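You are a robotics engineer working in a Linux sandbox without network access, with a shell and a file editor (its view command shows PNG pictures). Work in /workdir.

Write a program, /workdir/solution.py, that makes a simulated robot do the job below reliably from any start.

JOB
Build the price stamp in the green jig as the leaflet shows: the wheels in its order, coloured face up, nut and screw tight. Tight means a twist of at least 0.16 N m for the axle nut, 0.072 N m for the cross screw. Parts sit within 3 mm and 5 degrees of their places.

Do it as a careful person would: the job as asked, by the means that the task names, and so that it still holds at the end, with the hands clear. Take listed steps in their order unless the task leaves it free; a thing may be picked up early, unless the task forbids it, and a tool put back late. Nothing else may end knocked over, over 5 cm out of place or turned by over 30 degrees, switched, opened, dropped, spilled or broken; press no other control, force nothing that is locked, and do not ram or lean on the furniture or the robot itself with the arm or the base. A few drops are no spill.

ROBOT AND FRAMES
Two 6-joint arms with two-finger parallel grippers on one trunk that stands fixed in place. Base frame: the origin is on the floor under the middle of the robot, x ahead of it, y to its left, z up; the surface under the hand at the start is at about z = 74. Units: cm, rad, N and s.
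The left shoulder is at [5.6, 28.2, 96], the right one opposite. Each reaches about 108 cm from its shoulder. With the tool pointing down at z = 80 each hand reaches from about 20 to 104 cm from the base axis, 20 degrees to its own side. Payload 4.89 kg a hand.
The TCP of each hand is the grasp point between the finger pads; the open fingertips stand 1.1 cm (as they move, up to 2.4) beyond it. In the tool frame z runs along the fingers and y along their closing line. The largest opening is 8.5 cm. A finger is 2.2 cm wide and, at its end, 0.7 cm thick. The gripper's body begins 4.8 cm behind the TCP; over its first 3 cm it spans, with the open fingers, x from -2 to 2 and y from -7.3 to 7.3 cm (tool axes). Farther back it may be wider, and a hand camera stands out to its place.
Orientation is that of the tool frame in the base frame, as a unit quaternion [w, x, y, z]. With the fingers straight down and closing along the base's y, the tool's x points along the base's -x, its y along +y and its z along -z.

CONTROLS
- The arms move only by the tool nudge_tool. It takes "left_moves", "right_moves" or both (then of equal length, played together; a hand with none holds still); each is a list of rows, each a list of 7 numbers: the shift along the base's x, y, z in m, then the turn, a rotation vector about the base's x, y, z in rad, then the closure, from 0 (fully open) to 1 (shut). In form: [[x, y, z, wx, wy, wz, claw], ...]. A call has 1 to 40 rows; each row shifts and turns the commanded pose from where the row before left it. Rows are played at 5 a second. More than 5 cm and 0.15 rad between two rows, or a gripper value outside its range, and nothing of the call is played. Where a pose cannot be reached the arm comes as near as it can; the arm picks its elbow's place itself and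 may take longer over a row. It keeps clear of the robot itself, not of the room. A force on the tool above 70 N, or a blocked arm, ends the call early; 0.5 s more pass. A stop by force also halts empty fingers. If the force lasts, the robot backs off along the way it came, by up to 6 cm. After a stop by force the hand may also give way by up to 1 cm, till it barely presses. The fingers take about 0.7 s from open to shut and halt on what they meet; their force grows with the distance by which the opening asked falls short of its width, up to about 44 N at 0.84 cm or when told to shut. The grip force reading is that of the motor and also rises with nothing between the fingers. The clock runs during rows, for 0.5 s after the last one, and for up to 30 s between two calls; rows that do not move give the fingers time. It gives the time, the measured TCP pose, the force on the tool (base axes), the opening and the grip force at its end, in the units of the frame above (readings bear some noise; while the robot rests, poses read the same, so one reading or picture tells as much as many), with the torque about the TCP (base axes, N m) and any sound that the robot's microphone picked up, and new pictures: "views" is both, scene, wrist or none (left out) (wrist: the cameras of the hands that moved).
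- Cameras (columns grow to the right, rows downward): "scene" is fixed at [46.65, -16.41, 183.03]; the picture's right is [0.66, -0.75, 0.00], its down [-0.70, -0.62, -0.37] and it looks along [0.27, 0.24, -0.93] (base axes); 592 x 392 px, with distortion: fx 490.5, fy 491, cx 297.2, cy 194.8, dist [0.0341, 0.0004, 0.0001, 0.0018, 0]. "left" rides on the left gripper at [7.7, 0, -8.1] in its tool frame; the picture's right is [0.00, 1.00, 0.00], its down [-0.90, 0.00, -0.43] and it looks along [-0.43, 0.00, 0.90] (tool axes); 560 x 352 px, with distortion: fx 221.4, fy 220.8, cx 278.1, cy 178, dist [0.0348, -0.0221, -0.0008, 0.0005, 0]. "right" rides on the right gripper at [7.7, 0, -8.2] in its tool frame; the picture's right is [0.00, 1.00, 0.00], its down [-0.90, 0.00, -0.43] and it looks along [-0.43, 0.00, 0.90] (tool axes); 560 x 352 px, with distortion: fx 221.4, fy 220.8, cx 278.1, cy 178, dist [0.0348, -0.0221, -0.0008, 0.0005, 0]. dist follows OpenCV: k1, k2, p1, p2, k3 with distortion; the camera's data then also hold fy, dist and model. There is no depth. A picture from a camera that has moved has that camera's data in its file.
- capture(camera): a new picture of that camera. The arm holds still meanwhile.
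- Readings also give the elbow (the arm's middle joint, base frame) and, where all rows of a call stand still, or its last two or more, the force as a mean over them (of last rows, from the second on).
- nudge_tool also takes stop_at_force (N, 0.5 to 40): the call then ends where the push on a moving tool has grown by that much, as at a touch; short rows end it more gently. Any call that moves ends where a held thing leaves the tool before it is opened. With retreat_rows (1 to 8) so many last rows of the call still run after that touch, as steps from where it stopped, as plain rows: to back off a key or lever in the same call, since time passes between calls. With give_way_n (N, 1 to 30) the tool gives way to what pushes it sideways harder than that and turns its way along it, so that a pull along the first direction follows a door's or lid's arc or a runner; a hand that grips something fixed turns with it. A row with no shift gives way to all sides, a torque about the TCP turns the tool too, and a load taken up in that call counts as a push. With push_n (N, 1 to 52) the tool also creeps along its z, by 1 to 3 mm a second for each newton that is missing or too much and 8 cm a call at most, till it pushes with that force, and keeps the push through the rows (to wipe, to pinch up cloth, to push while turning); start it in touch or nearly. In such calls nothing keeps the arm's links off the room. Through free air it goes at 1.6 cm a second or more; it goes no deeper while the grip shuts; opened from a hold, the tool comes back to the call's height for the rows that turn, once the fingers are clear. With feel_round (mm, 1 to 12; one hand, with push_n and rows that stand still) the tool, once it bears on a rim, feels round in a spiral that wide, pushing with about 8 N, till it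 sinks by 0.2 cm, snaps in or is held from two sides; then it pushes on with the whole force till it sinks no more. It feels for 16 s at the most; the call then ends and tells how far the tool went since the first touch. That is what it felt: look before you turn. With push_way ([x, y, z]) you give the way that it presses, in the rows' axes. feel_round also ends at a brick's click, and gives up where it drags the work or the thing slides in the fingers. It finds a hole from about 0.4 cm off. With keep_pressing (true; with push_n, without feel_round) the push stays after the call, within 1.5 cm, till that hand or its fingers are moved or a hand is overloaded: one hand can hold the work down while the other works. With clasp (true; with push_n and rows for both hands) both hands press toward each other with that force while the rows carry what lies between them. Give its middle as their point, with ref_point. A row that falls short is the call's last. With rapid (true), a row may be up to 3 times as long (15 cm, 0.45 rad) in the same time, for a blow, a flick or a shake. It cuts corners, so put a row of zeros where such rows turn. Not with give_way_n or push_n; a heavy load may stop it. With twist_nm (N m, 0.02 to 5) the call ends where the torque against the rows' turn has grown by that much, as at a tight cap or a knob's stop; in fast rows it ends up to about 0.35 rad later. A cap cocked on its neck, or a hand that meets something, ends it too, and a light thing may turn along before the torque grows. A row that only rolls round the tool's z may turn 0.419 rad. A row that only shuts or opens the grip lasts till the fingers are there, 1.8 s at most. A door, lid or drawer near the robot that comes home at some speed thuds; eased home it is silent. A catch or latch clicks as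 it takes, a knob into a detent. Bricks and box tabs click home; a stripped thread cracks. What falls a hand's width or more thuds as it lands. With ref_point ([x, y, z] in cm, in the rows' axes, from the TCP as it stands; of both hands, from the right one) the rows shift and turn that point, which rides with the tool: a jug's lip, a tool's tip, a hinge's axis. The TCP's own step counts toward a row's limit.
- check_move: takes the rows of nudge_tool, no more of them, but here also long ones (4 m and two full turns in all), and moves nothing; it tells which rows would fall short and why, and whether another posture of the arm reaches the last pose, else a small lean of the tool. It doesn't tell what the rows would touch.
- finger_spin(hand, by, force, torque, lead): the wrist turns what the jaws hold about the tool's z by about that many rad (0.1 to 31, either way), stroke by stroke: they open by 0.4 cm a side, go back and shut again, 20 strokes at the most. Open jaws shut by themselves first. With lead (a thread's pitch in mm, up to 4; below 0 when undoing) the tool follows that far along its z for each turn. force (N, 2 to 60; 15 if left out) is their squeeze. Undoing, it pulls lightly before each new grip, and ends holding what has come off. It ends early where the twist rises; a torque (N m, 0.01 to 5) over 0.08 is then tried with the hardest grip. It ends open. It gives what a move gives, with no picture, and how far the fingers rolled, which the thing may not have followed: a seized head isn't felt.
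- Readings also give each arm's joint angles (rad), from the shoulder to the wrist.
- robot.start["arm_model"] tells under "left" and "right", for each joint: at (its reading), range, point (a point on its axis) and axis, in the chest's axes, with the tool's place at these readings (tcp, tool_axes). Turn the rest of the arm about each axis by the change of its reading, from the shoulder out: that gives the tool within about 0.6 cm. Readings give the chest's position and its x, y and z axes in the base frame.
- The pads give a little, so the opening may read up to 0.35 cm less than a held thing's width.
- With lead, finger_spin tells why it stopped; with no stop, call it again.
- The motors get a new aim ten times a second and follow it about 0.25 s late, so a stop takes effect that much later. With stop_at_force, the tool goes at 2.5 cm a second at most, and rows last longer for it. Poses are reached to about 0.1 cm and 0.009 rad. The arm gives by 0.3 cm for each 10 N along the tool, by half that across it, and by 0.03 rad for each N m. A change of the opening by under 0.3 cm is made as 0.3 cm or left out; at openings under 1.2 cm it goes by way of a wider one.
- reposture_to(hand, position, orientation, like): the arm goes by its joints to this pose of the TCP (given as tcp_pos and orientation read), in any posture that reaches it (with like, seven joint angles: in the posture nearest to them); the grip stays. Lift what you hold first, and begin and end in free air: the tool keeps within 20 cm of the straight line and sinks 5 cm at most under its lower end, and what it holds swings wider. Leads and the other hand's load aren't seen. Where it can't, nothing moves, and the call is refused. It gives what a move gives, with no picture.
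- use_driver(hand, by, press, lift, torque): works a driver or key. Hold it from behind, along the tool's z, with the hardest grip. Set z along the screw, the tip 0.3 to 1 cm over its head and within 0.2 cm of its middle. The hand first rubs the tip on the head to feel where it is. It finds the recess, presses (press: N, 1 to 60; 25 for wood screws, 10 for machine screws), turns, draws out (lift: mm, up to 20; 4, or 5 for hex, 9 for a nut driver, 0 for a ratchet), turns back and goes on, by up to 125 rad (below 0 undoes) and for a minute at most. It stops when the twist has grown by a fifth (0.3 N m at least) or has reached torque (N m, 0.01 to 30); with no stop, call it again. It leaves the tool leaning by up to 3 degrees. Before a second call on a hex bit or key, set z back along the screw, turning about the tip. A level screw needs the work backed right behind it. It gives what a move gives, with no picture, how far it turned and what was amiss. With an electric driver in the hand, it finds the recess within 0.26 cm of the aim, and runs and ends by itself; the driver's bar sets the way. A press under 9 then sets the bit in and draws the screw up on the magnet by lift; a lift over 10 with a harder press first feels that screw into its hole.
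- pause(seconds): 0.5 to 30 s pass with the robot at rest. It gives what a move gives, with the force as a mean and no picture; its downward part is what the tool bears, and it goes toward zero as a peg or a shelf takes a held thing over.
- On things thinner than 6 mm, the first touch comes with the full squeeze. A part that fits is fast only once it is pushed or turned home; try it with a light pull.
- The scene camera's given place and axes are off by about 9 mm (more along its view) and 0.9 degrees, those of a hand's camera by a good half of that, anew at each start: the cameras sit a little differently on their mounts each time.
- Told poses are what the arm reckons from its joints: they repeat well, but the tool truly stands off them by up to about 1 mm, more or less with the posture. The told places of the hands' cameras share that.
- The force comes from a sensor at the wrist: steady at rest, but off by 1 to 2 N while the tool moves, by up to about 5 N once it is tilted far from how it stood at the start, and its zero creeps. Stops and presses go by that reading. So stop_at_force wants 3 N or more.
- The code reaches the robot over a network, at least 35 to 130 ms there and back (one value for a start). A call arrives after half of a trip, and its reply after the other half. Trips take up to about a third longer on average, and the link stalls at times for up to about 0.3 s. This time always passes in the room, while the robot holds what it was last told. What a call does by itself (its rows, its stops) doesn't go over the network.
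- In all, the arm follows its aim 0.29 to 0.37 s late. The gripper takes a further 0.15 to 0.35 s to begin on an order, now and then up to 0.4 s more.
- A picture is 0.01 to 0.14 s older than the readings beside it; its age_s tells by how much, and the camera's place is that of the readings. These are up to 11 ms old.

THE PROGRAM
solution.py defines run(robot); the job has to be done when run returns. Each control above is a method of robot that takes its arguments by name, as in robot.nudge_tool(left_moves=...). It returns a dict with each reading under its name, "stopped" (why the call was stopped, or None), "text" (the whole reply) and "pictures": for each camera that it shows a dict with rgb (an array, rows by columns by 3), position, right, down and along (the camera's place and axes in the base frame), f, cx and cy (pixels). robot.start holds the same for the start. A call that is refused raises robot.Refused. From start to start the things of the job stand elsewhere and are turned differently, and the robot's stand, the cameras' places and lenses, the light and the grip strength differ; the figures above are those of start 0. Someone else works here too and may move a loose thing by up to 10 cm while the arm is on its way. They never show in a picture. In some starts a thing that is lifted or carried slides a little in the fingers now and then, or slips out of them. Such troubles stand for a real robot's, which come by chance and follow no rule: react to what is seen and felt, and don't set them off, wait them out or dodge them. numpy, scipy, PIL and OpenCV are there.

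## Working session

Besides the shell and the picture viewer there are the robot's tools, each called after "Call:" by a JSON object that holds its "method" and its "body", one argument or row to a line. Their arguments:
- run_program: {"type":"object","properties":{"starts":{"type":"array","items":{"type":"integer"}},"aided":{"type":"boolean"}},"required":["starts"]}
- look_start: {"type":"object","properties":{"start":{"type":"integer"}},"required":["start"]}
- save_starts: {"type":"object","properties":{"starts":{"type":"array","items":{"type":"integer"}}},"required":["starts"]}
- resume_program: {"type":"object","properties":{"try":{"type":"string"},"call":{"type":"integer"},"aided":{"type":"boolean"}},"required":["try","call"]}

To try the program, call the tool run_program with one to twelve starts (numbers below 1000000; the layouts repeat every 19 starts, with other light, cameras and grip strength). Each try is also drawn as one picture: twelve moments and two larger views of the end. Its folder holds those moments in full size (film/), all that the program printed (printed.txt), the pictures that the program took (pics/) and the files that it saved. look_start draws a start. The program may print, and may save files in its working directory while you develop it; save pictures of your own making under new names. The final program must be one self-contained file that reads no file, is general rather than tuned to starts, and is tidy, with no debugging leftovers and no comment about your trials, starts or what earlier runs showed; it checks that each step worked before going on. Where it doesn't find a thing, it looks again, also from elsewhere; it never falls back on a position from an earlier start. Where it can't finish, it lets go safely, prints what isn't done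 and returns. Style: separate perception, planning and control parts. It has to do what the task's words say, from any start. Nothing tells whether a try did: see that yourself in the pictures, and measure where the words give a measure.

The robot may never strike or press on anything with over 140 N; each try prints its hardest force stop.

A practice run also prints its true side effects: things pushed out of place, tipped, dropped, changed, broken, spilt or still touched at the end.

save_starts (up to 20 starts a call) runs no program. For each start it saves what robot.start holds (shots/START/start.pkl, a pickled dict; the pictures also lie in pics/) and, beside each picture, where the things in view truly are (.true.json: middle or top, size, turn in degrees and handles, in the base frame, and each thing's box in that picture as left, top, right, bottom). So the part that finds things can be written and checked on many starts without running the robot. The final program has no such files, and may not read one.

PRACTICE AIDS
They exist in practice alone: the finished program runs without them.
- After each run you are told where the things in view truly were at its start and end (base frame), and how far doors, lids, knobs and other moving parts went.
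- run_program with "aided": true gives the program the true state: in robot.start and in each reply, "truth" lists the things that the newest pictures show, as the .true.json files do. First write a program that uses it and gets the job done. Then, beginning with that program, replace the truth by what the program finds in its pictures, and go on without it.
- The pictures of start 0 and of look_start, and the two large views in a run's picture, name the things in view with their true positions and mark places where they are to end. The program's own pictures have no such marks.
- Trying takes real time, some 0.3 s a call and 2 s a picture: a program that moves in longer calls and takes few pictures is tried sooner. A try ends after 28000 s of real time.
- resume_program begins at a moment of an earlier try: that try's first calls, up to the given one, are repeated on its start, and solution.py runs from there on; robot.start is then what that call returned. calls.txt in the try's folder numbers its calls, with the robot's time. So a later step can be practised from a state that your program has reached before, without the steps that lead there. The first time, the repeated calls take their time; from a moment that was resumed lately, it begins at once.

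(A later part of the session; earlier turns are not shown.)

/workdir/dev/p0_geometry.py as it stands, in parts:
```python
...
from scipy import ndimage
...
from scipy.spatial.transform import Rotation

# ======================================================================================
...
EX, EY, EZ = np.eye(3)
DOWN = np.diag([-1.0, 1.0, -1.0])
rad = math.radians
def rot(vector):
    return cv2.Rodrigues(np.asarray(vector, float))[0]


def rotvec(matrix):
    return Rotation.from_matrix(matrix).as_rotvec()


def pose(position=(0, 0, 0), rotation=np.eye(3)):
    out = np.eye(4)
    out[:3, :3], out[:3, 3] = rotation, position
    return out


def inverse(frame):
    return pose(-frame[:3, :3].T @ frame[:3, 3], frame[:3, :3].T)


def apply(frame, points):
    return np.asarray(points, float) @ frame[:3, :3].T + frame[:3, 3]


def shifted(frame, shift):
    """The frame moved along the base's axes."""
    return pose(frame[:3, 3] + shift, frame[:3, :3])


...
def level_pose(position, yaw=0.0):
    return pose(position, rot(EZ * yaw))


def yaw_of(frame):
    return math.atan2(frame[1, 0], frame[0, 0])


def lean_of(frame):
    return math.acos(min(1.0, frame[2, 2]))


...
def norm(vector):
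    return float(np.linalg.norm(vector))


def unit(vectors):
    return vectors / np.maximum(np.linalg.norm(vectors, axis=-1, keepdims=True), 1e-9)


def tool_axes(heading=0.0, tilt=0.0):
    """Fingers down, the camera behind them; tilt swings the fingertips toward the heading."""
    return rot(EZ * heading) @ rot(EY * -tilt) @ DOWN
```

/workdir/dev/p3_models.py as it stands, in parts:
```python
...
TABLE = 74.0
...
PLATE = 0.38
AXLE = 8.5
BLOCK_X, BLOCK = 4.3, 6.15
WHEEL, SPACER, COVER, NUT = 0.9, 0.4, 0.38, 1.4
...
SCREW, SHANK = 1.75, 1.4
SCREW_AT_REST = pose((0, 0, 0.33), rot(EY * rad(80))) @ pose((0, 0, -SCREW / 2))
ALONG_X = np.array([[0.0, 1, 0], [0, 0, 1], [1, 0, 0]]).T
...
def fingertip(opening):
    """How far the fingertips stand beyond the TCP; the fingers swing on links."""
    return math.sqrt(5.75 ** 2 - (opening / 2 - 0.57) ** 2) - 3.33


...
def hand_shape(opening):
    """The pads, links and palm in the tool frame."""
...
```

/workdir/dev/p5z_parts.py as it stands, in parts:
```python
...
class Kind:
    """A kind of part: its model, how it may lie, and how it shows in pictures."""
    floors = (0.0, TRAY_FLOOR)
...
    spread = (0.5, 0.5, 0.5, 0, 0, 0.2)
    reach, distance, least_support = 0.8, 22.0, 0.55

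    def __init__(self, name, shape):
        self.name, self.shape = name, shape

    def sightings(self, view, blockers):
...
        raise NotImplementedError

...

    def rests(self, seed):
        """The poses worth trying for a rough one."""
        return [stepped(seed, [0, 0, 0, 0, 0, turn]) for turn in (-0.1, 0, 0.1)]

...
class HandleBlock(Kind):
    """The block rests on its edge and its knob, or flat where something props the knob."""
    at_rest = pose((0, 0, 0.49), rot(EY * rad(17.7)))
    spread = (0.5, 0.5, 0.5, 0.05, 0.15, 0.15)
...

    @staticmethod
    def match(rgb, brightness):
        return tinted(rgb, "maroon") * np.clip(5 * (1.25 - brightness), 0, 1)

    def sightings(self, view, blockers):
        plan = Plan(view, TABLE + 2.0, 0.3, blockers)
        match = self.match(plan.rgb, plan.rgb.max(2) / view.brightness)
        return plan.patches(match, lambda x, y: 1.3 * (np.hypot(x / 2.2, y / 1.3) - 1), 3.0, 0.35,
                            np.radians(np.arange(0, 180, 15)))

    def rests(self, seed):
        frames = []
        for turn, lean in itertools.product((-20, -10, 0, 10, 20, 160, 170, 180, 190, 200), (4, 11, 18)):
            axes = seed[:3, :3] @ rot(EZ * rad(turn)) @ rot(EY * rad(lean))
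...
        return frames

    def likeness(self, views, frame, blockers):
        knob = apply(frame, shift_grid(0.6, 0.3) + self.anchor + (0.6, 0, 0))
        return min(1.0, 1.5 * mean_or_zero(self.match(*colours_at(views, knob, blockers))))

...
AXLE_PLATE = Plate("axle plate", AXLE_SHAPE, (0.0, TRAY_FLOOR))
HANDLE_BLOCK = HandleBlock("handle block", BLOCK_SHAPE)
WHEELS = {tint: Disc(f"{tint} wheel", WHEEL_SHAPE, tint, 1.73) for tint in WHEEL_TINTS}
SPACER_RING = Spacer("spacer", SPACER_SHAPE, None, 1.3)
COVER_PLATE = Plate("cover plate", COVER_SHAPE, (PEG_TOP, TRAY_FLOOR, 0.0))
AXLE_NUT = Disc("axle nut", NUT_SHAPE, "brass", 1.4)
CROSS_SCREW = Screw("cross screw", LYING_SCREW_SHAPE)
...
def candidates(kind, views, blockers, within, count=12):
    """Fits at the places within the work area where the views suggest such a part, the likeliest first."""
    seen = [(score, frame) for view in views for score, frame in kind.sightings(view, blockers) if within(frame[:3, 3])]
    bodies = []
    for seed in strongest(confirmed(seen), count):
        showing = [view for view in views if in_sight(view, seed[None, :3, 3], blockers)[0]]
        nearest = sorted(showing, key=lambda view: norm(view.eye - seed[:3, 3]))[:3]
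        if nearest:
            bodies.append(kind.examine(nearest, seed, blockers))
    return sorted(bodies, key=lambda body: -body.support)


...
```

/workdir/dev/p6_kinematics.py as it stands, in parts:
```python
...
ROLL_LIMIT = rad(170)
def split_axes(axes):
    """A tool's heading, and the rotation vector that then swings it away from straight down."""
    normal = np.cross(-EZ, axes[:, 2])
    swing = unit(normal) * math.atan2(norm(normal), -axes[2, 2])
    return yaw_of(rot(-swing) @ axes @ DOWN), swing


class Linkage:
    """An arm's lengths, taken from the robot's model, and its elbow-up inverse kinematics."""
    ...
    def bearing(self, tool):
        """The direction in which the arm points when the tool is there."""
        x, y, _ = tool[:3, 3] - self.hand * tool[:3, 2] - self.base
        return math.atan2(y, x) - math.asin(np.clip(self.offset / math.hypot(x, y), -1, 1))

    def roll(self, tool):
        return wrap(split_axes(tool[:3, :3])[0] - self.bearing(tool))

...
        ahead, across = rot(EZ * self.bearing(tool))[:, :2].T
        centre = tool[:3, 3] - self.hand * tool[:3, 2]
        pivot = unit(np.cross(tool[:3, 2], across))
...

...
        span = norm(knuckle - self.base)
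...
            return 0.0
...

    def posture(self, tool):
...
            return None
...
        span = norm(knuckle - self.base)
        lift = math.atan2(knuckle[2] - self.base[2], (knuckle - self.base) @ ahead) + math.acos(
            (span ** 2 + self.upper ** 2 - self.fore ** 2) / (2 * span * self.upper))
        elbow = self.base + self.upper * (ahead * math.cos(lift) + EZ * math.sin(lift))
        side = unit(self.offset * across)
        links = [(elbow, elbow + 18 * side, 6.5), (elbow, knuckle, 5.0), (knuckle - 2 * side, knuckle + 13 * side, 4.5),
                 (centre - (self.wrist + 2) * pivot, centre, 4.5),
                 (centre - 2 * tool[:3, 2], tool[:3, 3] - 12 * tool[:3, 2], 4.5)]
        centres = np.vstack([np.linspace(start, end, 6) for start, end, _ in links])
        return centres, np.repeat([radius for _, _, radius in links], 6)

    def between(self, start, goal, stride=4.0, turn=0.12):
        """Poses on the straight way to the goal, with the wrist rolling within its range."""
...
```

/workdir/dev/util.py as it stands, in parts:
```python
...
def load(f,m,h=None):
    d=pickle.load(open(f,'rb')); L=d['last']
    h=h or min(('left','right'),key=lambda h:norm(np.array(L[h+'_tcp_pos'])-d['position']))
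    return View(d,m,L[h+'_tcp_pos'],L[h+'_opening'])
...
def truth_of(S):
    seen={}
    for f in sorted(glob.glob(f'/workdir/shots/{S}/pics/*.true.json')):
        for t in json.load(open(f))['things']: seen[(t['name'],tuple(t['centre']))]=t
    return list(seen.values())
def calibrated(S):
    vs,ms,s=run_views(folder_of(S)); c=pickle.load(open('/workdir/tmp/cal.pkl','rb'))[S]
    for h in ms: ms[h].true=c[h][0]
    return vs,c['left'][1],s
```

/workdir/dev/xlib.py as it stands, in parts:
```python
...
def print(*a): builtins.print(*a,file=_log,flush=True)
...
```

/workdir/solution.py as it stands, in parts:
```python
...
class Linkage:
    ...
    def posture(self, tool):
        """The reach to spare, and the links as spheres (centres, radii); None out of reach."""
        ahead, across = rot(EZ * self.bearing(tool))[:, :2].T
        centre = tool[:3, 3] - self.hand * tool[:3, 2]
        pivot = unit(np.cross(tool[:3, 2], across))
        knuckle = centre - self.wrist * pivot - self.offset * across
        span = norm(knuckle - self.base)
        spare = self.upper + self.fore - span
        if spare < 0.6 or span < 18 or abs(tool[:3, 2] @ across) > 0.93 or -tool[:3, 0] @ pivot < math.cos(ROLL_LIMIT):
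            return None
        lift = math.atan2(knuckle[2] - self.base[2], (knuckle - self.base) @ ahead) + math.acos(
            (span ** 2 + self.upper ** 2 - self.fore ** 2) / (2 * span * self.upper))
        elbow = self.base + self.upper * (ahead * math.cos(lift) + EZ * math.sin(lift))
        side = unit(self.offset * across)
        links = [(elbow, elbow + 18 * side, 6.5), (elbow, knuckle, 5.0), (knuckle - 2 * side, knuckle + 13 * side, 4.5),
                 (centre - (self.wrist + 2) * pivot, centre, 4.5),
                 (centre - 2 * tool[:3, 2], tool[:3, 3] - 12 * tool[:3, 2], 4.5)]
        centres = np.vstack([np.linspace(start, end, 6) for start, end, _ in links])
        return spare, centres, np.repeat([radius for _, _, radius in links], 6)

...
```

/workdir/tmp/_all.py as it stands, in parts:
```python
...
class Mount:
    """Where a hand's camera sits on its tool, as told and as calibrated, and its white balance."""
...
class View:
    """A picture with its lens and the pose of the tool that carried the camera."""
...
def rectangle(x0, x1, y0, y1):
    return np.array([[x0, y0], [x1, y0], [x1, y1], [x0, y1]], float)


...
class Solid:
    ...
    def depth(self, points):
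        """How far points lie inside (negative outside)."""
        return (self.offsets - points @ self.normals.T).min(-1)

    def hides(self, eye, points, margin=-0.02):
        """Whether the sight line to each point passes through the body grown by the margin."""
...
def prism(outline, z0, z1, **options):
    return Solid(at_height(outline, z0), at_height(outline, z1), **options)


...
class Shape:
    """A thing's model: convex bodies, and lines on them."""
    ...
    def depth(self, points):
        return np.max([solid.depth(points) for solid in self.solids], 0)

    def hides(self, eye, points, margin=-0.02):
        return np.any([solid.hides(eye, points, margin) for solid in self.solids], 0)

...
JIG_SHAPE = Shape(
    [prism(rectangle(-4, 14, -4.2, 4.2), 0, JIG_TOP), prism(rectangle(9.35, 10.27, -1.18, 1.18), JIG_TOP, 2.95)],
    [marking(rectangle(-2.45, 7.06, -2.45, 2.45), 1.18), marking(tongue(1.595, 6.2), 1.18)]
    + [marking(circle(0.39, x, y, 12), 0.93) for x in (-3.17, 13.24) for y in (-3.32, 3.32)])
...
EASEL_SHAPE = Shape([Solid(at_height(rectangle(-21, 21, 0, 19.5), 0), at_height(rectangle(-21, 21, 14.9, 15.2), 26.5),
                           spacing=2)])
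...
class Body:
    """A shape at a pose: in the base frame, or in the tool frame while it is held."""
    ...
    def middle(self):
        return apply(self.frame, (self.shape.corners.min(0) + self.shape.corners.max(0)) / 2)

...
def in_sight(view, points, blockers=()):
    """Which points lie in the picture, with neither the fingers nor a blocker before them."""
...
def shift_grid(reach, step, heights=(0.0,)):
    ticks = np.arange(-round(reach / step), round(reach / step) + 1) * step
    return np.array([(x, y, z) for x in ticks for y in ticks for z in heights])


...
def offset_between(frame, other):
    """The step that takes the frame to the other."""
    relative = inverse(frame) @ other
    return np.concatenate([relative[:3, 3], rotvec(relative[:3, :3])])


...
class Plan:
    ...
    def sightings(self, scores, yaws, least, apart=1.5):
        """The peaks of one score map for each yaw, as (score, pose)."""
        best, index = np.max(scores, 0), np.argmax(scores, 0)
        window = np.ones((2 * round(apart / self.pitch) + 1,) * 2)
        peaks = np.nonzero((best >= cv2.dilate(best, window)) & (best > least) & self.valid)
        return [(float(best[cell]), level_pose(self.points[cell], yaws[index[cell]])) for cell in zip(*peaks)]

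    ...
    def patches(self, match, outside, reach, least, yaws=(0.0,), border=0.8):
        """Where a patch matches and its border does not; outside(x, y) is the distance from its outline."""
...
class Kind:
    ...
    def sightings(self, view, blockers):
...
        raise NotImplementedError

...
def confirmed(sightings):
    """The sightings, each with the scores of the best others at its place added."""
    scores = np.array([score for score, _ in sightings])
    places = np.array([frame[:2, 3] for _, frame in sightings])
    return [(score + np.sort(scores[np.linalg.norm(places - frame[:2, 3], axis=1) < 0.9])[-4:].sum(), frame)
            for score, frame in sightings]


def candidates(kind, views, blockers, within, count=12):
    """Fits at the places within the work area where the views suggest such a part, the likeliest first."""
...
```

```bash
cd /workdir && cat > dev/sub.py <<'EOF'
def sub(f,a,b,n=1):
    f='/workdir/dev/'+f if '/' not in f else f
    s=open(f).read(); assert s.count(a)==n,(f,a[:70],s.count(a)); open(f,'w').write(s.replace(a,b))
EOF
python3 - <<'EOF'
exec(open('/workdir/dev/sub.py').read())
f='p5z_parts.py'
sub(f,'''    at_rest = np.eye(4)
''','''    at_rest, anchor = np.eye(4), np.zeros(3)
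''')
sub(f,'''"""Scored rough poses of what might be such a part."""''','''"""Scored rough poses of the anchor of what might be such a part."""''')
sub(f,'''    reach = 1.2
    knob = np.array([5.6, 0, 3.08])
''','''    reach, anchor = 1.2, np.array([5.6, 0, 3.08])
''')
sub(f,'''        seen = plan.patches(match, lambda x, y: 1.3 * (np.hypot(x / 2.2, y / 1.3) - 1), 3.0, 0.35,
                            np.radians(np.arange(0, 180, 15)))
        return [(score, frame @ pose(-self.knob)) for score, frame in seen]
''','''        return plan.patches(match, lambda x, y: 1.3 * (np.hypot(x / 2.2, y / 1.3) - 1), 3.0, 0.35,
                            np.radians(np.arange(0, 180, 15)))
''')
sub(f,'''            axes = rot(EZ * (yaw_of(seed) + rad(turn))) @ rot(EY * rad(lean))
            frames.append(pose((*(apply(seed, self.knob) - axes @ self.knob)[:2], TABLE + 1.6 * math.sin(rad(lean))), axes))
''','''            axes = seed[:3, :3] @ rot(EZ * rad(turn)) @ rot(EY * rad(lean))
            frames.append(pose((*(seed[:3, 3] - axes @ self.anchor)[:2], TABLE + 1.6 * math.sin(rad(lean))), axes))
''')
sub(f,"shift_grid(0.6, 0.3) + self.knob + (0.6, 0, 0)","shift_grid(0.6, 0.3) + self.anchor + (0.6, 0, 0)")
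sub(f,'''    def rests(self, seed):
        """The poses worth trying for a rough one."""
''','''    def seed(self, frame):
        return level_pose((*apply(frame, self.anchor)[:2], TABLE + self.floors[0]), yaw_of(frame))

    def rests(self, seed):
        """The poses worth trying for a rough one."""
''')
sub(f,'''        middle = Body(kind.shape, seed).middle
        showing = [view for view in views if in_sight(view, middle[None], blockers)[0]]
        nearest = sorted(showing, key=lambda view: norm(view.eye - middle))[:3]
''','''        showing = [view for view in views if in_sight(view, seed[None, :3, 3], blockers)[0]]
        nearest = sorted(showing, key=lambda view: norm(view.eye - seed[:3, 3]))[:3]
''')
EOF
cat > dev/p7_planning.py <<'EOF'
# ======================================================================================
# Planning: keeping clear of things
# ======================================================================================

CRUISE = TABLE + 11.0
MARGIN = 1.0
FULL_OPENING = 8.51


class Setback(Exception):
    """A step did not work out."""


@functools.lru_cache(maxsize=256)
def hand_bulk(opening):
    """The hand with the housing of its camera."""
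    return Shape([*hand_shape(opening).solids, prism(rectangle(-5.8, 10.3, -2.6, 2.6), -13, -7.4)])


class Rig:
    """An arm as it is to move: its links, its hand at some opening, and its load in the tool frame."""

    def __init__(self, arm, opening, load=None):
        self.arm, self.linkage, self.load = arm, arm.linkage, load
        self.shape = hand_bulk(round(opening, 1))
        self.hull = np.vstack([self.shape.corners, self.shape.points[::15], *([load.points[::5]] if load else [])])

    def spheres(self, tool):
        """Centres and radii that cover it all, or None out of reach."""
        links = self.linkage.posture(tool)
        return links and (np.vstack([links[0], apply(tool, self.hull)]), np.append(links[1], np.zeros(len(self.hull))))

    def raised(self, tool, level=CRUISE):
        return shifted(tool, EZ * max(0.0, level - apply(tool, self.hull)[:, 2].min()))

    def leeway(self, tool, points, with_load=False):
        """How far the hand stays from the points as it comes straight down to the pose."""
        gaps = [9.0]
        points = points[np.linalg.norm(points - tool[:3, 3], axis=1) < 17]
        for height in (0, 1.5, 3, 5, 8) if len(points) else ():
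            local = apply(inverse(shifted(tool, EZ * height)), points)
            gaps.append(-self.shape.depth(local).max())
            if with_load:
                gaps.append(-self.load.shape.depth(apply(inverse(self.load.frame), local)).max())
        return min(gaps)


class Room:
    """What stands in the arms' way. All but walls, leaflet and arms stays under the cruising height."""

    def __init__(self):
        self.jig, self.walls, self.easels = None, [], []
        self.parked = {}
        self.stamp = []
        self.strays = {}

    def bodies(self, but=None):
        return [body for body in (self.jig, *self.stamp, *self.strays.values()) if body and body is not but]

    def points(self, but=None):
        return np.vstack([np.zeros((0, 3)), *(body.points[::2] for body in self.bodies(but))])

    def blockers(self, but=None):
        return self.easels + self.bodies(but)

    def holds(self, point):
        """Whether a point lies in the work area round the jig."""
        x, y, _ = apply(inverse(self.jig.frame), point)
        return -70 < x < 70 and -42 < y < 45 and all(point @ normal < offset for normal, offset in self.walls)

    def clearance(self, rig, tool):
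        """How far all of the rig stays from the walls, the leaflet and the other arm, which is parked."""
        spheres = rig.spheres(tool)
        if not spheres:
            return -math.inf
        centres, radii = spheres
        gaps = [offset - centres @ normal for normal, offset in self.walls]
        gaps += [-easel.shape.depth(apply(inverse(easel.frame), centres)) for easel in self.easels]
        gaps += [(cdist(centres, others) - sizes).min(1) - 2
                 for arm, (others, sizes) in self.parked.items() if arm is not rig.arm]
        return min((float((gap - radii).min()) for gap in gaps), default=math.inf)

    def admits(self, rig, tool):
        return min(self.clearance(rig, tool), self.clearance(rig, rig.raised(tool))) > MARGIN

    def route(self, rig, start, goal):
        """Waypoints: up to the cruising height, across, drawing back where need be, and down."""
        least = min(MARGIN, self.clearance(rig, start) - 0.3, self.clearance(rig, goal) - 0.3)
        for extra, back, on in sorted(itertools.product((0, 3, 8), (0, 8, 16, 26), (0, 8, 16, 26)), key=sum):
            first, last = rig.raised(start, CRUISE + extra), rig.raised(goal, CRUISE + extra)
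            across = [first, shifted(first, -EX * back), shifted(last, -EX * on), last]
            legs = [rig.linkage.between(a, b, 3.0, 0.2) for a, b in itertools.pairwise([start, *across, goal])]
            if (all(rig.raised(tool)[2, 3] < tool[2, 3] + 0.7 for leg in legs[1:-1] for tool in leg)
                    and all(self.clearance(rig, tool) >= max(least, -1) for leg in legs for tool in leg[:-1])):
                return [*across, goal]
        raise Setback("the arm has no clear way")


# ======================================================================================
# Planning: where to look from
# ======================================================================================

def viewpoint(room, arm, target, heading, distance, tilt=0.0, level=TABLE + 4):
    """A clear pose in which the camera aims at the target, leaning as far as the reach demands; or None."""
    rig, camera = Rig(arm, FULL_OPENING), arm.mount.true
    across = rot(EZ * arm.linkage.bearing(pose(target, DOWN)))[:, 1]
    for lean, extra in itertools.product((0, 12, 24, 36), (0, 5)):
        axes = rot(across * -rad(lean)) @ tool_axes(heading, tilt)
        tool = rig.raised(pose(target - axes @ apply(camera, EZ * (distance + extra)), axes), level)
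        eye = apply(tool, camera[:3, 3])
        if (room.admits(rig, tool) and rig.leeway(tool, room.points()) > 1.5
                and not any(easel.hides(eye, np.array([target]), 0.5)[0] for easel in room.easels)):
            return tool
    return None


def close_viewpoints(room, arm, target, distance, first, blockers):
    """Two poses that show the target from well apart, or None; first is the heading that is tried first."""
    tools, sights = [], []
    for turn in (0, 70, -70, 35, -35, 105, -105, 140, -140):
        tool = viewpoint(room, arm, target, first + rad(turn), distance)
        if tool is None:
            continue
        eye = apply(tool, arm.mount.true[:3, 3])
        apart = all(unit(eye - target) @ sight < math.cos(rad(19)) for sight in sights)
        if apart and not any(body.hides(eye, np.array([target]), 0.6)[0] for body in blockers):
            tools.append(tool)
            sights.append(unit(eye - target))
        if len(tools) == 2:
            return tools
    return None


# ======================================================================================
# Planning: the steps of the job, and how to hold each part
# ======================================================================================

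@dataclass
class Pinch:
    """A way to hold a part: where the fingertips go in its frame, and the tool's headings there."""
    point: tuple
    width: float
    opening: float
    headings: tuple = tuple(range(0, 360, 15))
    on_floor: bool = False

    def tool(self, heading, tilt):
        """The tool's pose in the part's frame. A tilted hand holds with the lower corners of its pads."""
        axes = tool_axes(heading, tilt)
        along = min(0.85, 2 * abs(tilt))
        tips = self.point - axes[:, 0] * math.copysign(along, tilt) + EZ * (1.1 - along) * abs(math.sin(tilt))
        return pose(tips - axes[:, 2] * fingertip(self.width), axes)


BY_AXLE = Pinch((0, 0, 5.8), 0.8, 3.0)
BY_BLOCK = Pinch((0, 0, 3.6), 2.6, 4.5, (0, 180))
BY_BLOCK_ENDS = Pinch((0, 0, 4.5), 3.2, 5.0, (90, 270))
BY_WHEEL = Pinch((0, 0, 0.15), 3.95, 5.1)
BY_SPACER = Pinch((0, 0, 0.04), 2.55, 3.6)
BY_COVER = Pinch((2.3, 0, 0.04), 3.0, 4.2, (0, 180))
BY_NUT = Pinch((0, 0, 0.3), 2.78, 3.9)
BY_SHANK = Pinch((-0.81, 0, 0), 0.42, 1.4, (180,), True)
BY_HEAD = Pinch((0.69, 0, 0), 0.87, 1.8, (0, 180), True)
BY_LENGTH = Pinch((0, 0, 0), 1.79, 2.8, (90, 270), True)
BY_HEAD_FROM_ABOVE = Pinch((0, 0, SHANK + 0.05), 0.87, 1.8)
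BY_KNOB = Pinch((6.3, 0, 2.3), 2.7, 4.4, (0, 180))


@dataclass
class Step:
    """A part and its seat. Positions are in the frame of the axle plate as it lies in the jig."""
    kind: Kind
    pinches: tuple
    seat: tuple
    ledges: tuple
    aside: tuple
    heading: float = None

    def goal(self, plate, held):
        """The tool's pose with the part in its seat; a round part is turned to suit the hand."""
        seat = plate @ pose(self.seat)
        if self.heading is not None:
            turn = yaw_of(plate) + self.heading - split_axes((seat @ inverse(held))[:3, :3])[0]
            seat = seat @ level_pose((0, 0, 0), turn)
        return seat @ inverse(held)

    def hover(self, plate, goal):
        """The pose in which one picture shows both the part and where it goes."""
        return shifted(goal, plate[:3, :3] @ self.aside + EZ * (self.ledges[0] + 0.6))


def assembly_steps(wheel_order):
    """The leaflet's steps. Ledges are the heights over a seat at which a part may catch on its way down."""
    def on_axle(kind, pinch, height, aside=(3, 0, 0), heading=0.0):
        ledges = tuple(top - height for top in (AXLE, AXLE - 1.85) if top > height + 0.3)
        return Step(kind, (pinch,), (0, 0, height), ledges, aside, heading)

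    steps = [Step(AXLE_PLATE, (BY_AXLE,), (0, 0, 0), (0.35,), (0, 0, 1.6)),
             Step(HANDLE_BLOCK, (BY_BLOCK, BY_BLOCK_ENDS), (BLOCK_X, 0, PLATE), (0.82,), (0, 0, 2.0))]
    height = PLATE + 0.02
    for tint in wheel_order:
        steps += [on_axle(WHEELS[tint], BY_WHEEL, height), on_axle(SPACER_RING, BY_SPACER, height + WHEEL)]
        height += WHEEL + SPACER + 0.015
    return steps[:-1] + [
        on_axle(COVER_PLATE, BY_COVER, COVER_SEAT, (0, -3.5, 0.2), None),
        on_axle(AXLE_NUT, BY_NUT, AXLE - 0.68, (0, 3, 0), math.pi / 2),
        Step(CROSS_SCREW, (BY_SHANK, BY_HEAD, BY_LENGTH), (BLOCK_X, 0, COVER_SEAT + COVER - 0.82), (0.82, 0.49),
             (0, 1.5, 0), math.pi / 2)]


@dataclass
class Grasp:
    """An arm's pose at a part. A direct one serves to fit the part; others only to lay it down elsewhere."""
    arm: object
    pinch: Pinch
    tool: np.ndarray
    direct: bool


def serves(room, step, plate, rig, pinch):
    """Whether the rig can fit its load as it holds it."""
    if pinch is not step.pinches[0]:
        return False
    if step.kind is CROSS_SCREW:
        return rig.arm.hand == "right" and lean_of(rig.load.frame @ pose(rotation=DOWN)) < 0.01
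    goal = step.goal(plate, rig.load.frame)
    hover = step.hover(plate, goal)
    return (lean_of(goal @ pose(rotation=DOWN)) < rad(19 if step.kind is HANDLE_BLOCK else 5)
            and all(room.admits(rig, tool) and rig.linkage.spare(tool) > 1.5 for tool in (goal, hover)))


def plan_grasp(room, arms, step, plate, part, clutter):
    """The best grasp: clear of things, upright, and fit for the step if there is such a one."""
    points = np.vstack([room.points(part), clutter])
    options = []
    for arm, pinch in itertools.product(arms, step.pinches):
        for heading, tilt in itertools.product(pinch.headings, (0, 10, -10, 18, -18, 27, -27, 36, -36)):
            tool = part.frame @ pinch.tool(rad(heading), rad(tilt))
            if arm.linkage.spare(tool) > 1.2 and lean_of(tool @ pose(rotation=DOWN)) < rad(40):
                held = inverse(tool) @ part.frame
                direct = abs(tilt) < 19 and serves(room, step, plate, Rig(arm, pinch.width, Body(part.shape, held)), pinch)
                cost = (2.5 * (not direct) + abs(tilt) / 25 + 0.15 * abs(arm.linkage.roll(tool))
                        + 0.4 * (arm is not arms[0]) + 0.3 * (step.kind is AXLE_PLATE and heading != 0))
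                options.append((cost, Grasp(arm, pinch, tool, direct)))
    best, least = None, 14.0
    for cost, grasp in sorted(options, key=lambda option: option[0]):
        rig = Rig(grasp.arm, grasp.pinch.opening)
        if cost < least and room.admits(rig, grasp.tool):
            leeway = rig.leeway(grasp.tool, points)
            cost += 1.2 * max(0.0, 1.2 - leeway) + 10 * max(0.0, 0.3 - leeway)
            if cost < least:
                best, least = grasp, cost
    if best is None:
        raise Setback(f"the {step.kind.name} lies where no hand can take it")
    return best


def plan_laying(room, rig, kind, clutter):
    """The tool's pose with its load at rest on a free spot in front of the jig."""
    points = np.vstack([room.points(), clutter])
    tree, options = cKDTree(points[:, :2]), []
    turns = (-90, -120, -60) if kind is CROSS_SCREW else (0, 30, -30)
    for x, y, turn in itertools.product(range(-12, 20, 2), range(-13, -30, -2), (*turns, *range(60, 330, 30))):
        place = room.jig.frame @ pose((x, y, 0)) @ level_pose((0, 0, 0), rad(turn + 15 * (kind is CROSS_SCREW))) @ kind.at_rest
        tool = place @ inverse(rig.load.frame)
        free = tree.query(apply(place, rig.load.shape.corners[::6])[:, :2])[0].min()
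        cost = (max(0.0, 5 - free) + math.hypot(x - 5, y + 16) / 20 + 0.7 * (turn not in turns)
                + 0.1 * abs(rig.linkage.roll(tool)))
        options.append((cost, tool))
    for _, tool in sorted(options, key=lambda option: option[0]):
        if room.admits(rig, tool) and rig.leeway(tool, points, with_load=True) > 1:
            return tool
    raise Setback(f"there is no free spot for the {kind.name}")


def plan_handover(room):
    """The right hand's pose as it offers the screw, head first, to the left."""
    axes = tool_axes(rad(-90), rad(-45))
    return pose(apply(room.jig.frame, (12, -19, 13)) - axes[:, 2] * fingertip(BY_SHANK.width), axes)


def plan_taking(giver, held):
    """The left hand's pose along the offered screw, with its fingertips at the underside of the head."""
    along = -(giver @ inverse(BY_SHANK.tool(math.pi, 0)) @ SCREW_AT_REST)[:3, 2]
    back = unit(-EX + along * along[0])
    tips = apply(giver @ held @ SCREW_AT_REST, (0, 0, SHANK))
    return pose(tips - along * fingertip(BY_HEAD.width), np.column_stack([back, np.cross(along, back), along]))


EOF
python3 - <<'EOF'
exec(open('/workdir/dev/sub.py').read())
sub('p0_geometry.py','''from scipy.spatial.transform import Rotation
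''','''from scipy.spatial import cKDTree
from scipy.spatial.distance import cdist
from scipy.spatial.transform import Rotation
''')
sub('p3_models.py','''SCREW, SHANK = 1.75, 1.4
''','''COVER_SEAT = 6.6
SCREW, SHANK = 1.75, 1.4
''')
sub('p6_kinematics.py','''    def posture(self, tool):
        """The reach to spare, and the links as spheres (centres, radii); None out of reach."""
        ahead, across = rot(EZ * self.bearing(tool))[:, :2].T
        centre = tool[:3, 3] - self.hand * tool[:3, 2]
        pivot = unit(np.cross(tool[:3, 2], across))
        knuckle = centre - self.wrist * pivot - self.offset * across
        span = norm(knuckle - self.base)
        spare = self.upper + self.fore - span
        if spare < 0.6 or span < 18 or abs(tool[:3, 2] @ across) > 0.93 or -tool[:3, 0] @ pivot < math.cos(ROLL_LIMIT):
            return None
''','''    def wrist_joints(self, tool):
        """The arm's plane, the wrist's centre and middle axis, and the knuckle at the forearm's end."""
        ahead, across = rot(EZ * self.bearing(tool))[:, :2].T
        centre = tool[:3, 3] - self.hand * tool[:3, 2]
        pivot = unit(np.cross(tool[:3, 2], across))
        return ahead, across, centre, pivot, centre - self.wrist * pivot - self.offset * across

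    def spare(self, tool):
        """The reach that is left over; none where the wrist can't take the pose."""
        _, across, _, pivot, knuckle = self.wrist_joints(tool)
        span = norm(knuckle - self.base)
        if span < 18 or abs(tool[:3, 2] @ across) > 0.93 or -tool[:3, 0] @ pivot < math.cos(ROLL_LIMIT):
            return 0.0
        return self.upper + self.fore - span

    def posture(self, tool):
        """The links as spheres (centres, radii); None out of reach."""
        if self.spare(tool) < 0.6:
            return None
        ahead, across, centre, pivot, knuckle = self.wrist_joints(tool)
        span = norm(knuckle - self.base)
''')
sub('p6_kinematics.py',"        return spare, centres, np.repeat(","        return centres, np.repeat(")
EOF
export OMP_NUM_THREADS=1 OPENBLAS_NUM_THREADS=1
cat > dev/p8_arm.py <<'EOF'
# ======================================================================================
# Control: one arm
# ======================================================================================

class Arm:
    def __init__(self, robot, hand):
        self.robot, self.hand, self.reply = robot, hand, robot.start
        chest = pose(robot.start["chest position"], np.transpose(robot.start["chest axes"]))
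        self.linkage = Linkage(robot.start["arm_model"][hand], chest)
        self.mount = Mount(self.tool, robot.start["pictures"][hand])
        self.side = 1 if hand == "left" else -1
        self.closure = 0.0
        self.load, self.load_width, self.lost_at = None, 0.0, None

    def reading(self, name):
        return np.array(self.reply[f"{self.hand}_{name}"], float)

    @property
    def tool(self):
        w, x, y, z = self.reading("orientation")
        return pose(self.reading("tcp_pos"), Rotation.from_quat([x, y, z, w]).as_matrix())

    @property
    def opening(self):
        return float(self.reading("opening"))

    @property
    def rig(self):
        return Rig(self, self.opening, self.load)

    def play(self, steps, **options):
        """Plays steps of [shift in cm, turn]; tells whether they were stopped."""
        rows = [[*(float(v) / 100 for v in step[:3]), *map(float, step[3:]), self.closure] for step in steps]
        for first in range(0, len(rows), 40):
            self.reply = self.robot.nudge_tool(**{f"{self.hand}_moves": rows[first:first + 40]}, **options)
            if self.load and self.opening < 0.55 * self.load_width:
                self.load, self.lost_at = None, self.tool[:3, 3]
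                raise Setback("the part slipped out of the fingers")
            if self.reply["stopped"]:
                return True
        return False

    def feel(self, *goals, stride=0.4, turn=0.12, **options):
        """Goes straight from goal to goal; tells whether it was stopped."""
        way = [self.tool]
        for goal in goals:
            if norm(offset_between(way[-1], goal)) > 1e-4:
                way += self.linkage.between(way[-1], goal, stride, turn)
        steps = [[*(b[:3, 3] - a[:3, 3]), *rotvec(b[:3, :3] @ a[:3, :3].T)] for a, b in itertools.pairwise(way)]
        return self.play(steps + [np.zeros(6)], **options)

    def move(self, *goals, stride=4.0, **options):
        """Goes through free air."""
        if self.feel(*goals, stride=stride, **options) or norm((self.tool - goals[-1])[:3, 3]) > 1.0:
            raise Setback(f"the {self.hand} arm was held up on its way")

    def settle(self, goal, tolerance=0.025):
        """Goes to a goal close by and works off the error that the joints' friction leaves."""
        for _ in range(4):
            self.feel(goal, stride=1.0)
            if norm((self.tool - goal)[:2, 3]) < tolerance:
                break

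    def lower(self, bottom, wary):
        """Goes straight down till it touches, slowly round the wary heights; tells whether it touched."""
        height, steps = self.tool[2, 3], []
        while height > bottom + 0.01:
            slow = any(-0.25 < height - level < 0.7 for level in wary)
            steps.append(min(0.1 if slow else 0.35, height - bottom))
            height -= steps[-1]
        return self.play([[0, 0, -step, 0, 0, 0] for step in [*steps, 0]], stop_at_force=4)

    def lift(self, height, stride=1.0):
        self.feel(shifted(self.tool, EZ * height), stride=stride)

    def grip(self, opening):
        self.load = None
        closure = float(np.clip(1 - opening / FULL_OPENING, 0, 1))
        if closure != self.closure:
            self.closure = closure
            self.play(np.zeros((3, 6)))

    def take(self, pinch, shape, frame):
        """Shuts the fingers on a part at that pose and checks its width."""
        self.grip(0)
        if abs(self.opening - pinch.width) > 0.12 + 0.06 * pinch.width:
            self.grip(max(pinch.opening, self.opening + 0.8))
            raise Setback("the fingers did not shut on the part as planned")
        self.load, self.load_width = Body(shape, inverse(self.tool) @ frame), self.opening

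    def release(self):
        self.grip(self.opening + 0.9)

    def spin(self, lead, torque):
        """Turns what lies between the fingers for a while; tells whether the twist rose to the torque."""
        self.load = None
        self.reply = self.robot.finger_spin(hand=self.hand, by=16.0, force=20, torque=torque, lead=lead)
        self.closure = 1 - self.opening / FULL_OPENING
        return "torque asked for" in (self.reply["stopped"] or "")

    def look(self):
        picture = self.robot.capture(camera=self.hand)["pictures"][self.hand]
        return View(picture, self.mount, self.reading("tcp_pos"), self.opening)


class Pilot:
    """Moves one arm at a time through the room, with the other one parked."""

    def __init__(self, arms, room):
        self.arms, self.room, self.busy = arms, room, set(arms)
        self.rests = {arm: pose((42, 33 * arm.side, 102), DOWN) for arm in arms}
        room.parked = {arm: Rig(arm, FULL_OPENING).spheres(self.rests[arm]) for arm in arms}

    def nearest_first(self, point):
        return sorted(self.arms, key=lambda arm: norm(arm.linkage.base - point) - 10 * (arm in self.busy))

    def park(self, arm):
        if arm in self.busy:
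            arm.move(*self.room.route(arm.rig, arm.tool, self.rests[arm]))
            self.busy.remove(arm)

    def travel(self, arm, goal):
        for other in self.arms:
            if other is not arm:
                self.park(other)
        self.busy.add(arm)
        *across, last = self.room.route(arm.rig, arm.tool, goal)
        if across[-1][2, 3] < last[2, 3] + 1.5:
            arm.move(*across, last)
        else:
            arm.move(*across)
            arm.move(last, stride=0.5, stop_at_force=8)

    def view_from(self, arm, tool):
        if arm.opening < FULL_OPENING - 0.5:
            arm.move(arm.rig.raised(arm.tool), stride=2.0)
            arm.grip(FULL_OPENING)
        self.travel(arm, tool)
        return arm.look()


EOF
(python3 tmp/t21.py H 'range(0,10)' > tmp/o1 2>&1 & python3 tmp/t21.py H 'range(10,19)' > tmp/o2 2>&1; wait); cat tmp/o1 tmp/o2 | sed 's/([-0-9.,]*)//g' | tr '\n' ';'
```

```text
 0 |H 0.81* 0.18 0.11* ; 1 |H 0.81* 0.13* 0.10 ; 2 |H 0.77* 0.15 0.14 ; 3 |H 0.79* 0.17 0.13 ; 4 |H 0.35* 0.11 0.03 ; 5 |H 0.91* 0.35 0.16 ; 6 |H 0.13 0.10 0.07 ; 7 |H 0.74* 0.07 0.02 ; 8 |H 0.85* 0.40 0.33* ; 9 |H 0.84* 0.16 0.13 ;10 |H 0.62* 0.10 0.08 ;11 |H 0.77* 0.42 0.17 ;12 |H 0.83* 0.27 0.10 ;13 |H 0.75* 0.58* 0.11 ;14 |H 0.87* 0.21 0.08 ;15 |H 0.65* 0.19 0.11 ;16 |H 0.70* 0.13 0.09 ;17 |H 0.78* 0.26 0.13 ;18 |H 0.80* 0.23 0.18 ;
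```

```bash
cd /workdir && cat > tmp/t26.py <<'EOF'
exec(open('/workdir/dev/util.py').read())
for S in (4,6):
    vs,J,s=calibrated(S); F=pickle.load(open('tmp/leaf.pkl','rb'))[S]; vs=[v for v in vs if v.tag=='sur']
    t=[t for t in truth_of(S) if t['name']=='handle block'][0]; print(t)
    T=level_pose(t['centre'],rad(t['yaw']))@pose(rotation=rot(EY*rad(t['tilt'])))@pose((-3.15,0,-3.08)); print('knob',apply(T,HANDLE_BLOCK.anchor))
    for bl in ([Body(EASEL_SHAPE,F),Body(JIG_SHAPE,J)],[Body(EASEL_SHAPE,F)]):
        seen=[x for v in vs for x in HANDLE_BLOCK.sightings(v,bl)]
        print([(round(sc,2),np.round(f[:2,3],1).tolist(),round(np.degrees(yaw_of(f)))) for sc,f in sorted(confirmed(seen),key=lambda x:-x[0]) if norm(f[:2,3]-apply(T,HANDLE_BLOCK.anchor)[:2])<4])
        print([round(b.support,2) for b in candidates(HANDLE_BLOCK,vs,bl,lambda p:True)])
EOF
python3 tmp/t26.py
```

```text
{'name': 'handle block', 'centre': [88.6, -41.4, 76.5], 'size': [9.5, 2.8, 6.2], 'yaw': -157.0, 'tilt': 18, 'foot_top_z': [72.1, 80.9], 'box': [470, 268, 503, 325]}
knob [ 86.455 -42.31   75.743]
[(np.float64(4.0), [86.0, -42.4], 165), (np.float64(3.92), [86.3, -42.3], 15), (np.float64(3.91), [86.0, -42.6], 15), (np.float64(3.85), [86.1, -42.5], 135), (np.float64(1.58), [85.0, -42.6], 165)]
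[0.35, 0.11, 0.03, 0.0, 0.0]
[(np.float64(4.0), [86.0, -42.4], 165), (np.float64(3.92), [86.3, -42.3], 15), (np.float64(3.91), [86.0, -42.6], 15), (np.float64(3.85), [86.1, -42.5], 135), (np.float64(1.58), [85.0, -42.6], 165)]
[0.35, 0.11, 0.03, 0.0, 0.0]
{'name': 'handle block', 'centre': [60.0, -3.3, 76.9], 'size': [9.5, 2.8, 6.2], 'yaw': -19.0, 'tilt': 7, 'foot_top_z': [73.3, 80.5], 'box': [291, 147, 314, 188]}
knob [62.299 -4.092 76.601]
[]
[0.13, 0.1, 0.07, 0.01, 0.01, 0.0]
[(np.float64(4.16), [63.8, -5.2], 135), (np.float64(3.42), [63.9, -4.4], 0), (np.float64(3.3), [63.8, -4.5], 165), (np.float64(3.04), [62.7, -4.1], 165), (np.float64(2.4), [63.4, -5.3], 120), (np.float64(2.35), [62.7, -4.4], 165), (np.float64(2.17), [62.7, -3.4], 165), (np.float64(1.54), [61.6, -3.3], 120)]
[0.81, 0.38, 0.13, 0.1, 0.08, 0.01, 0.01, 0.0]
```

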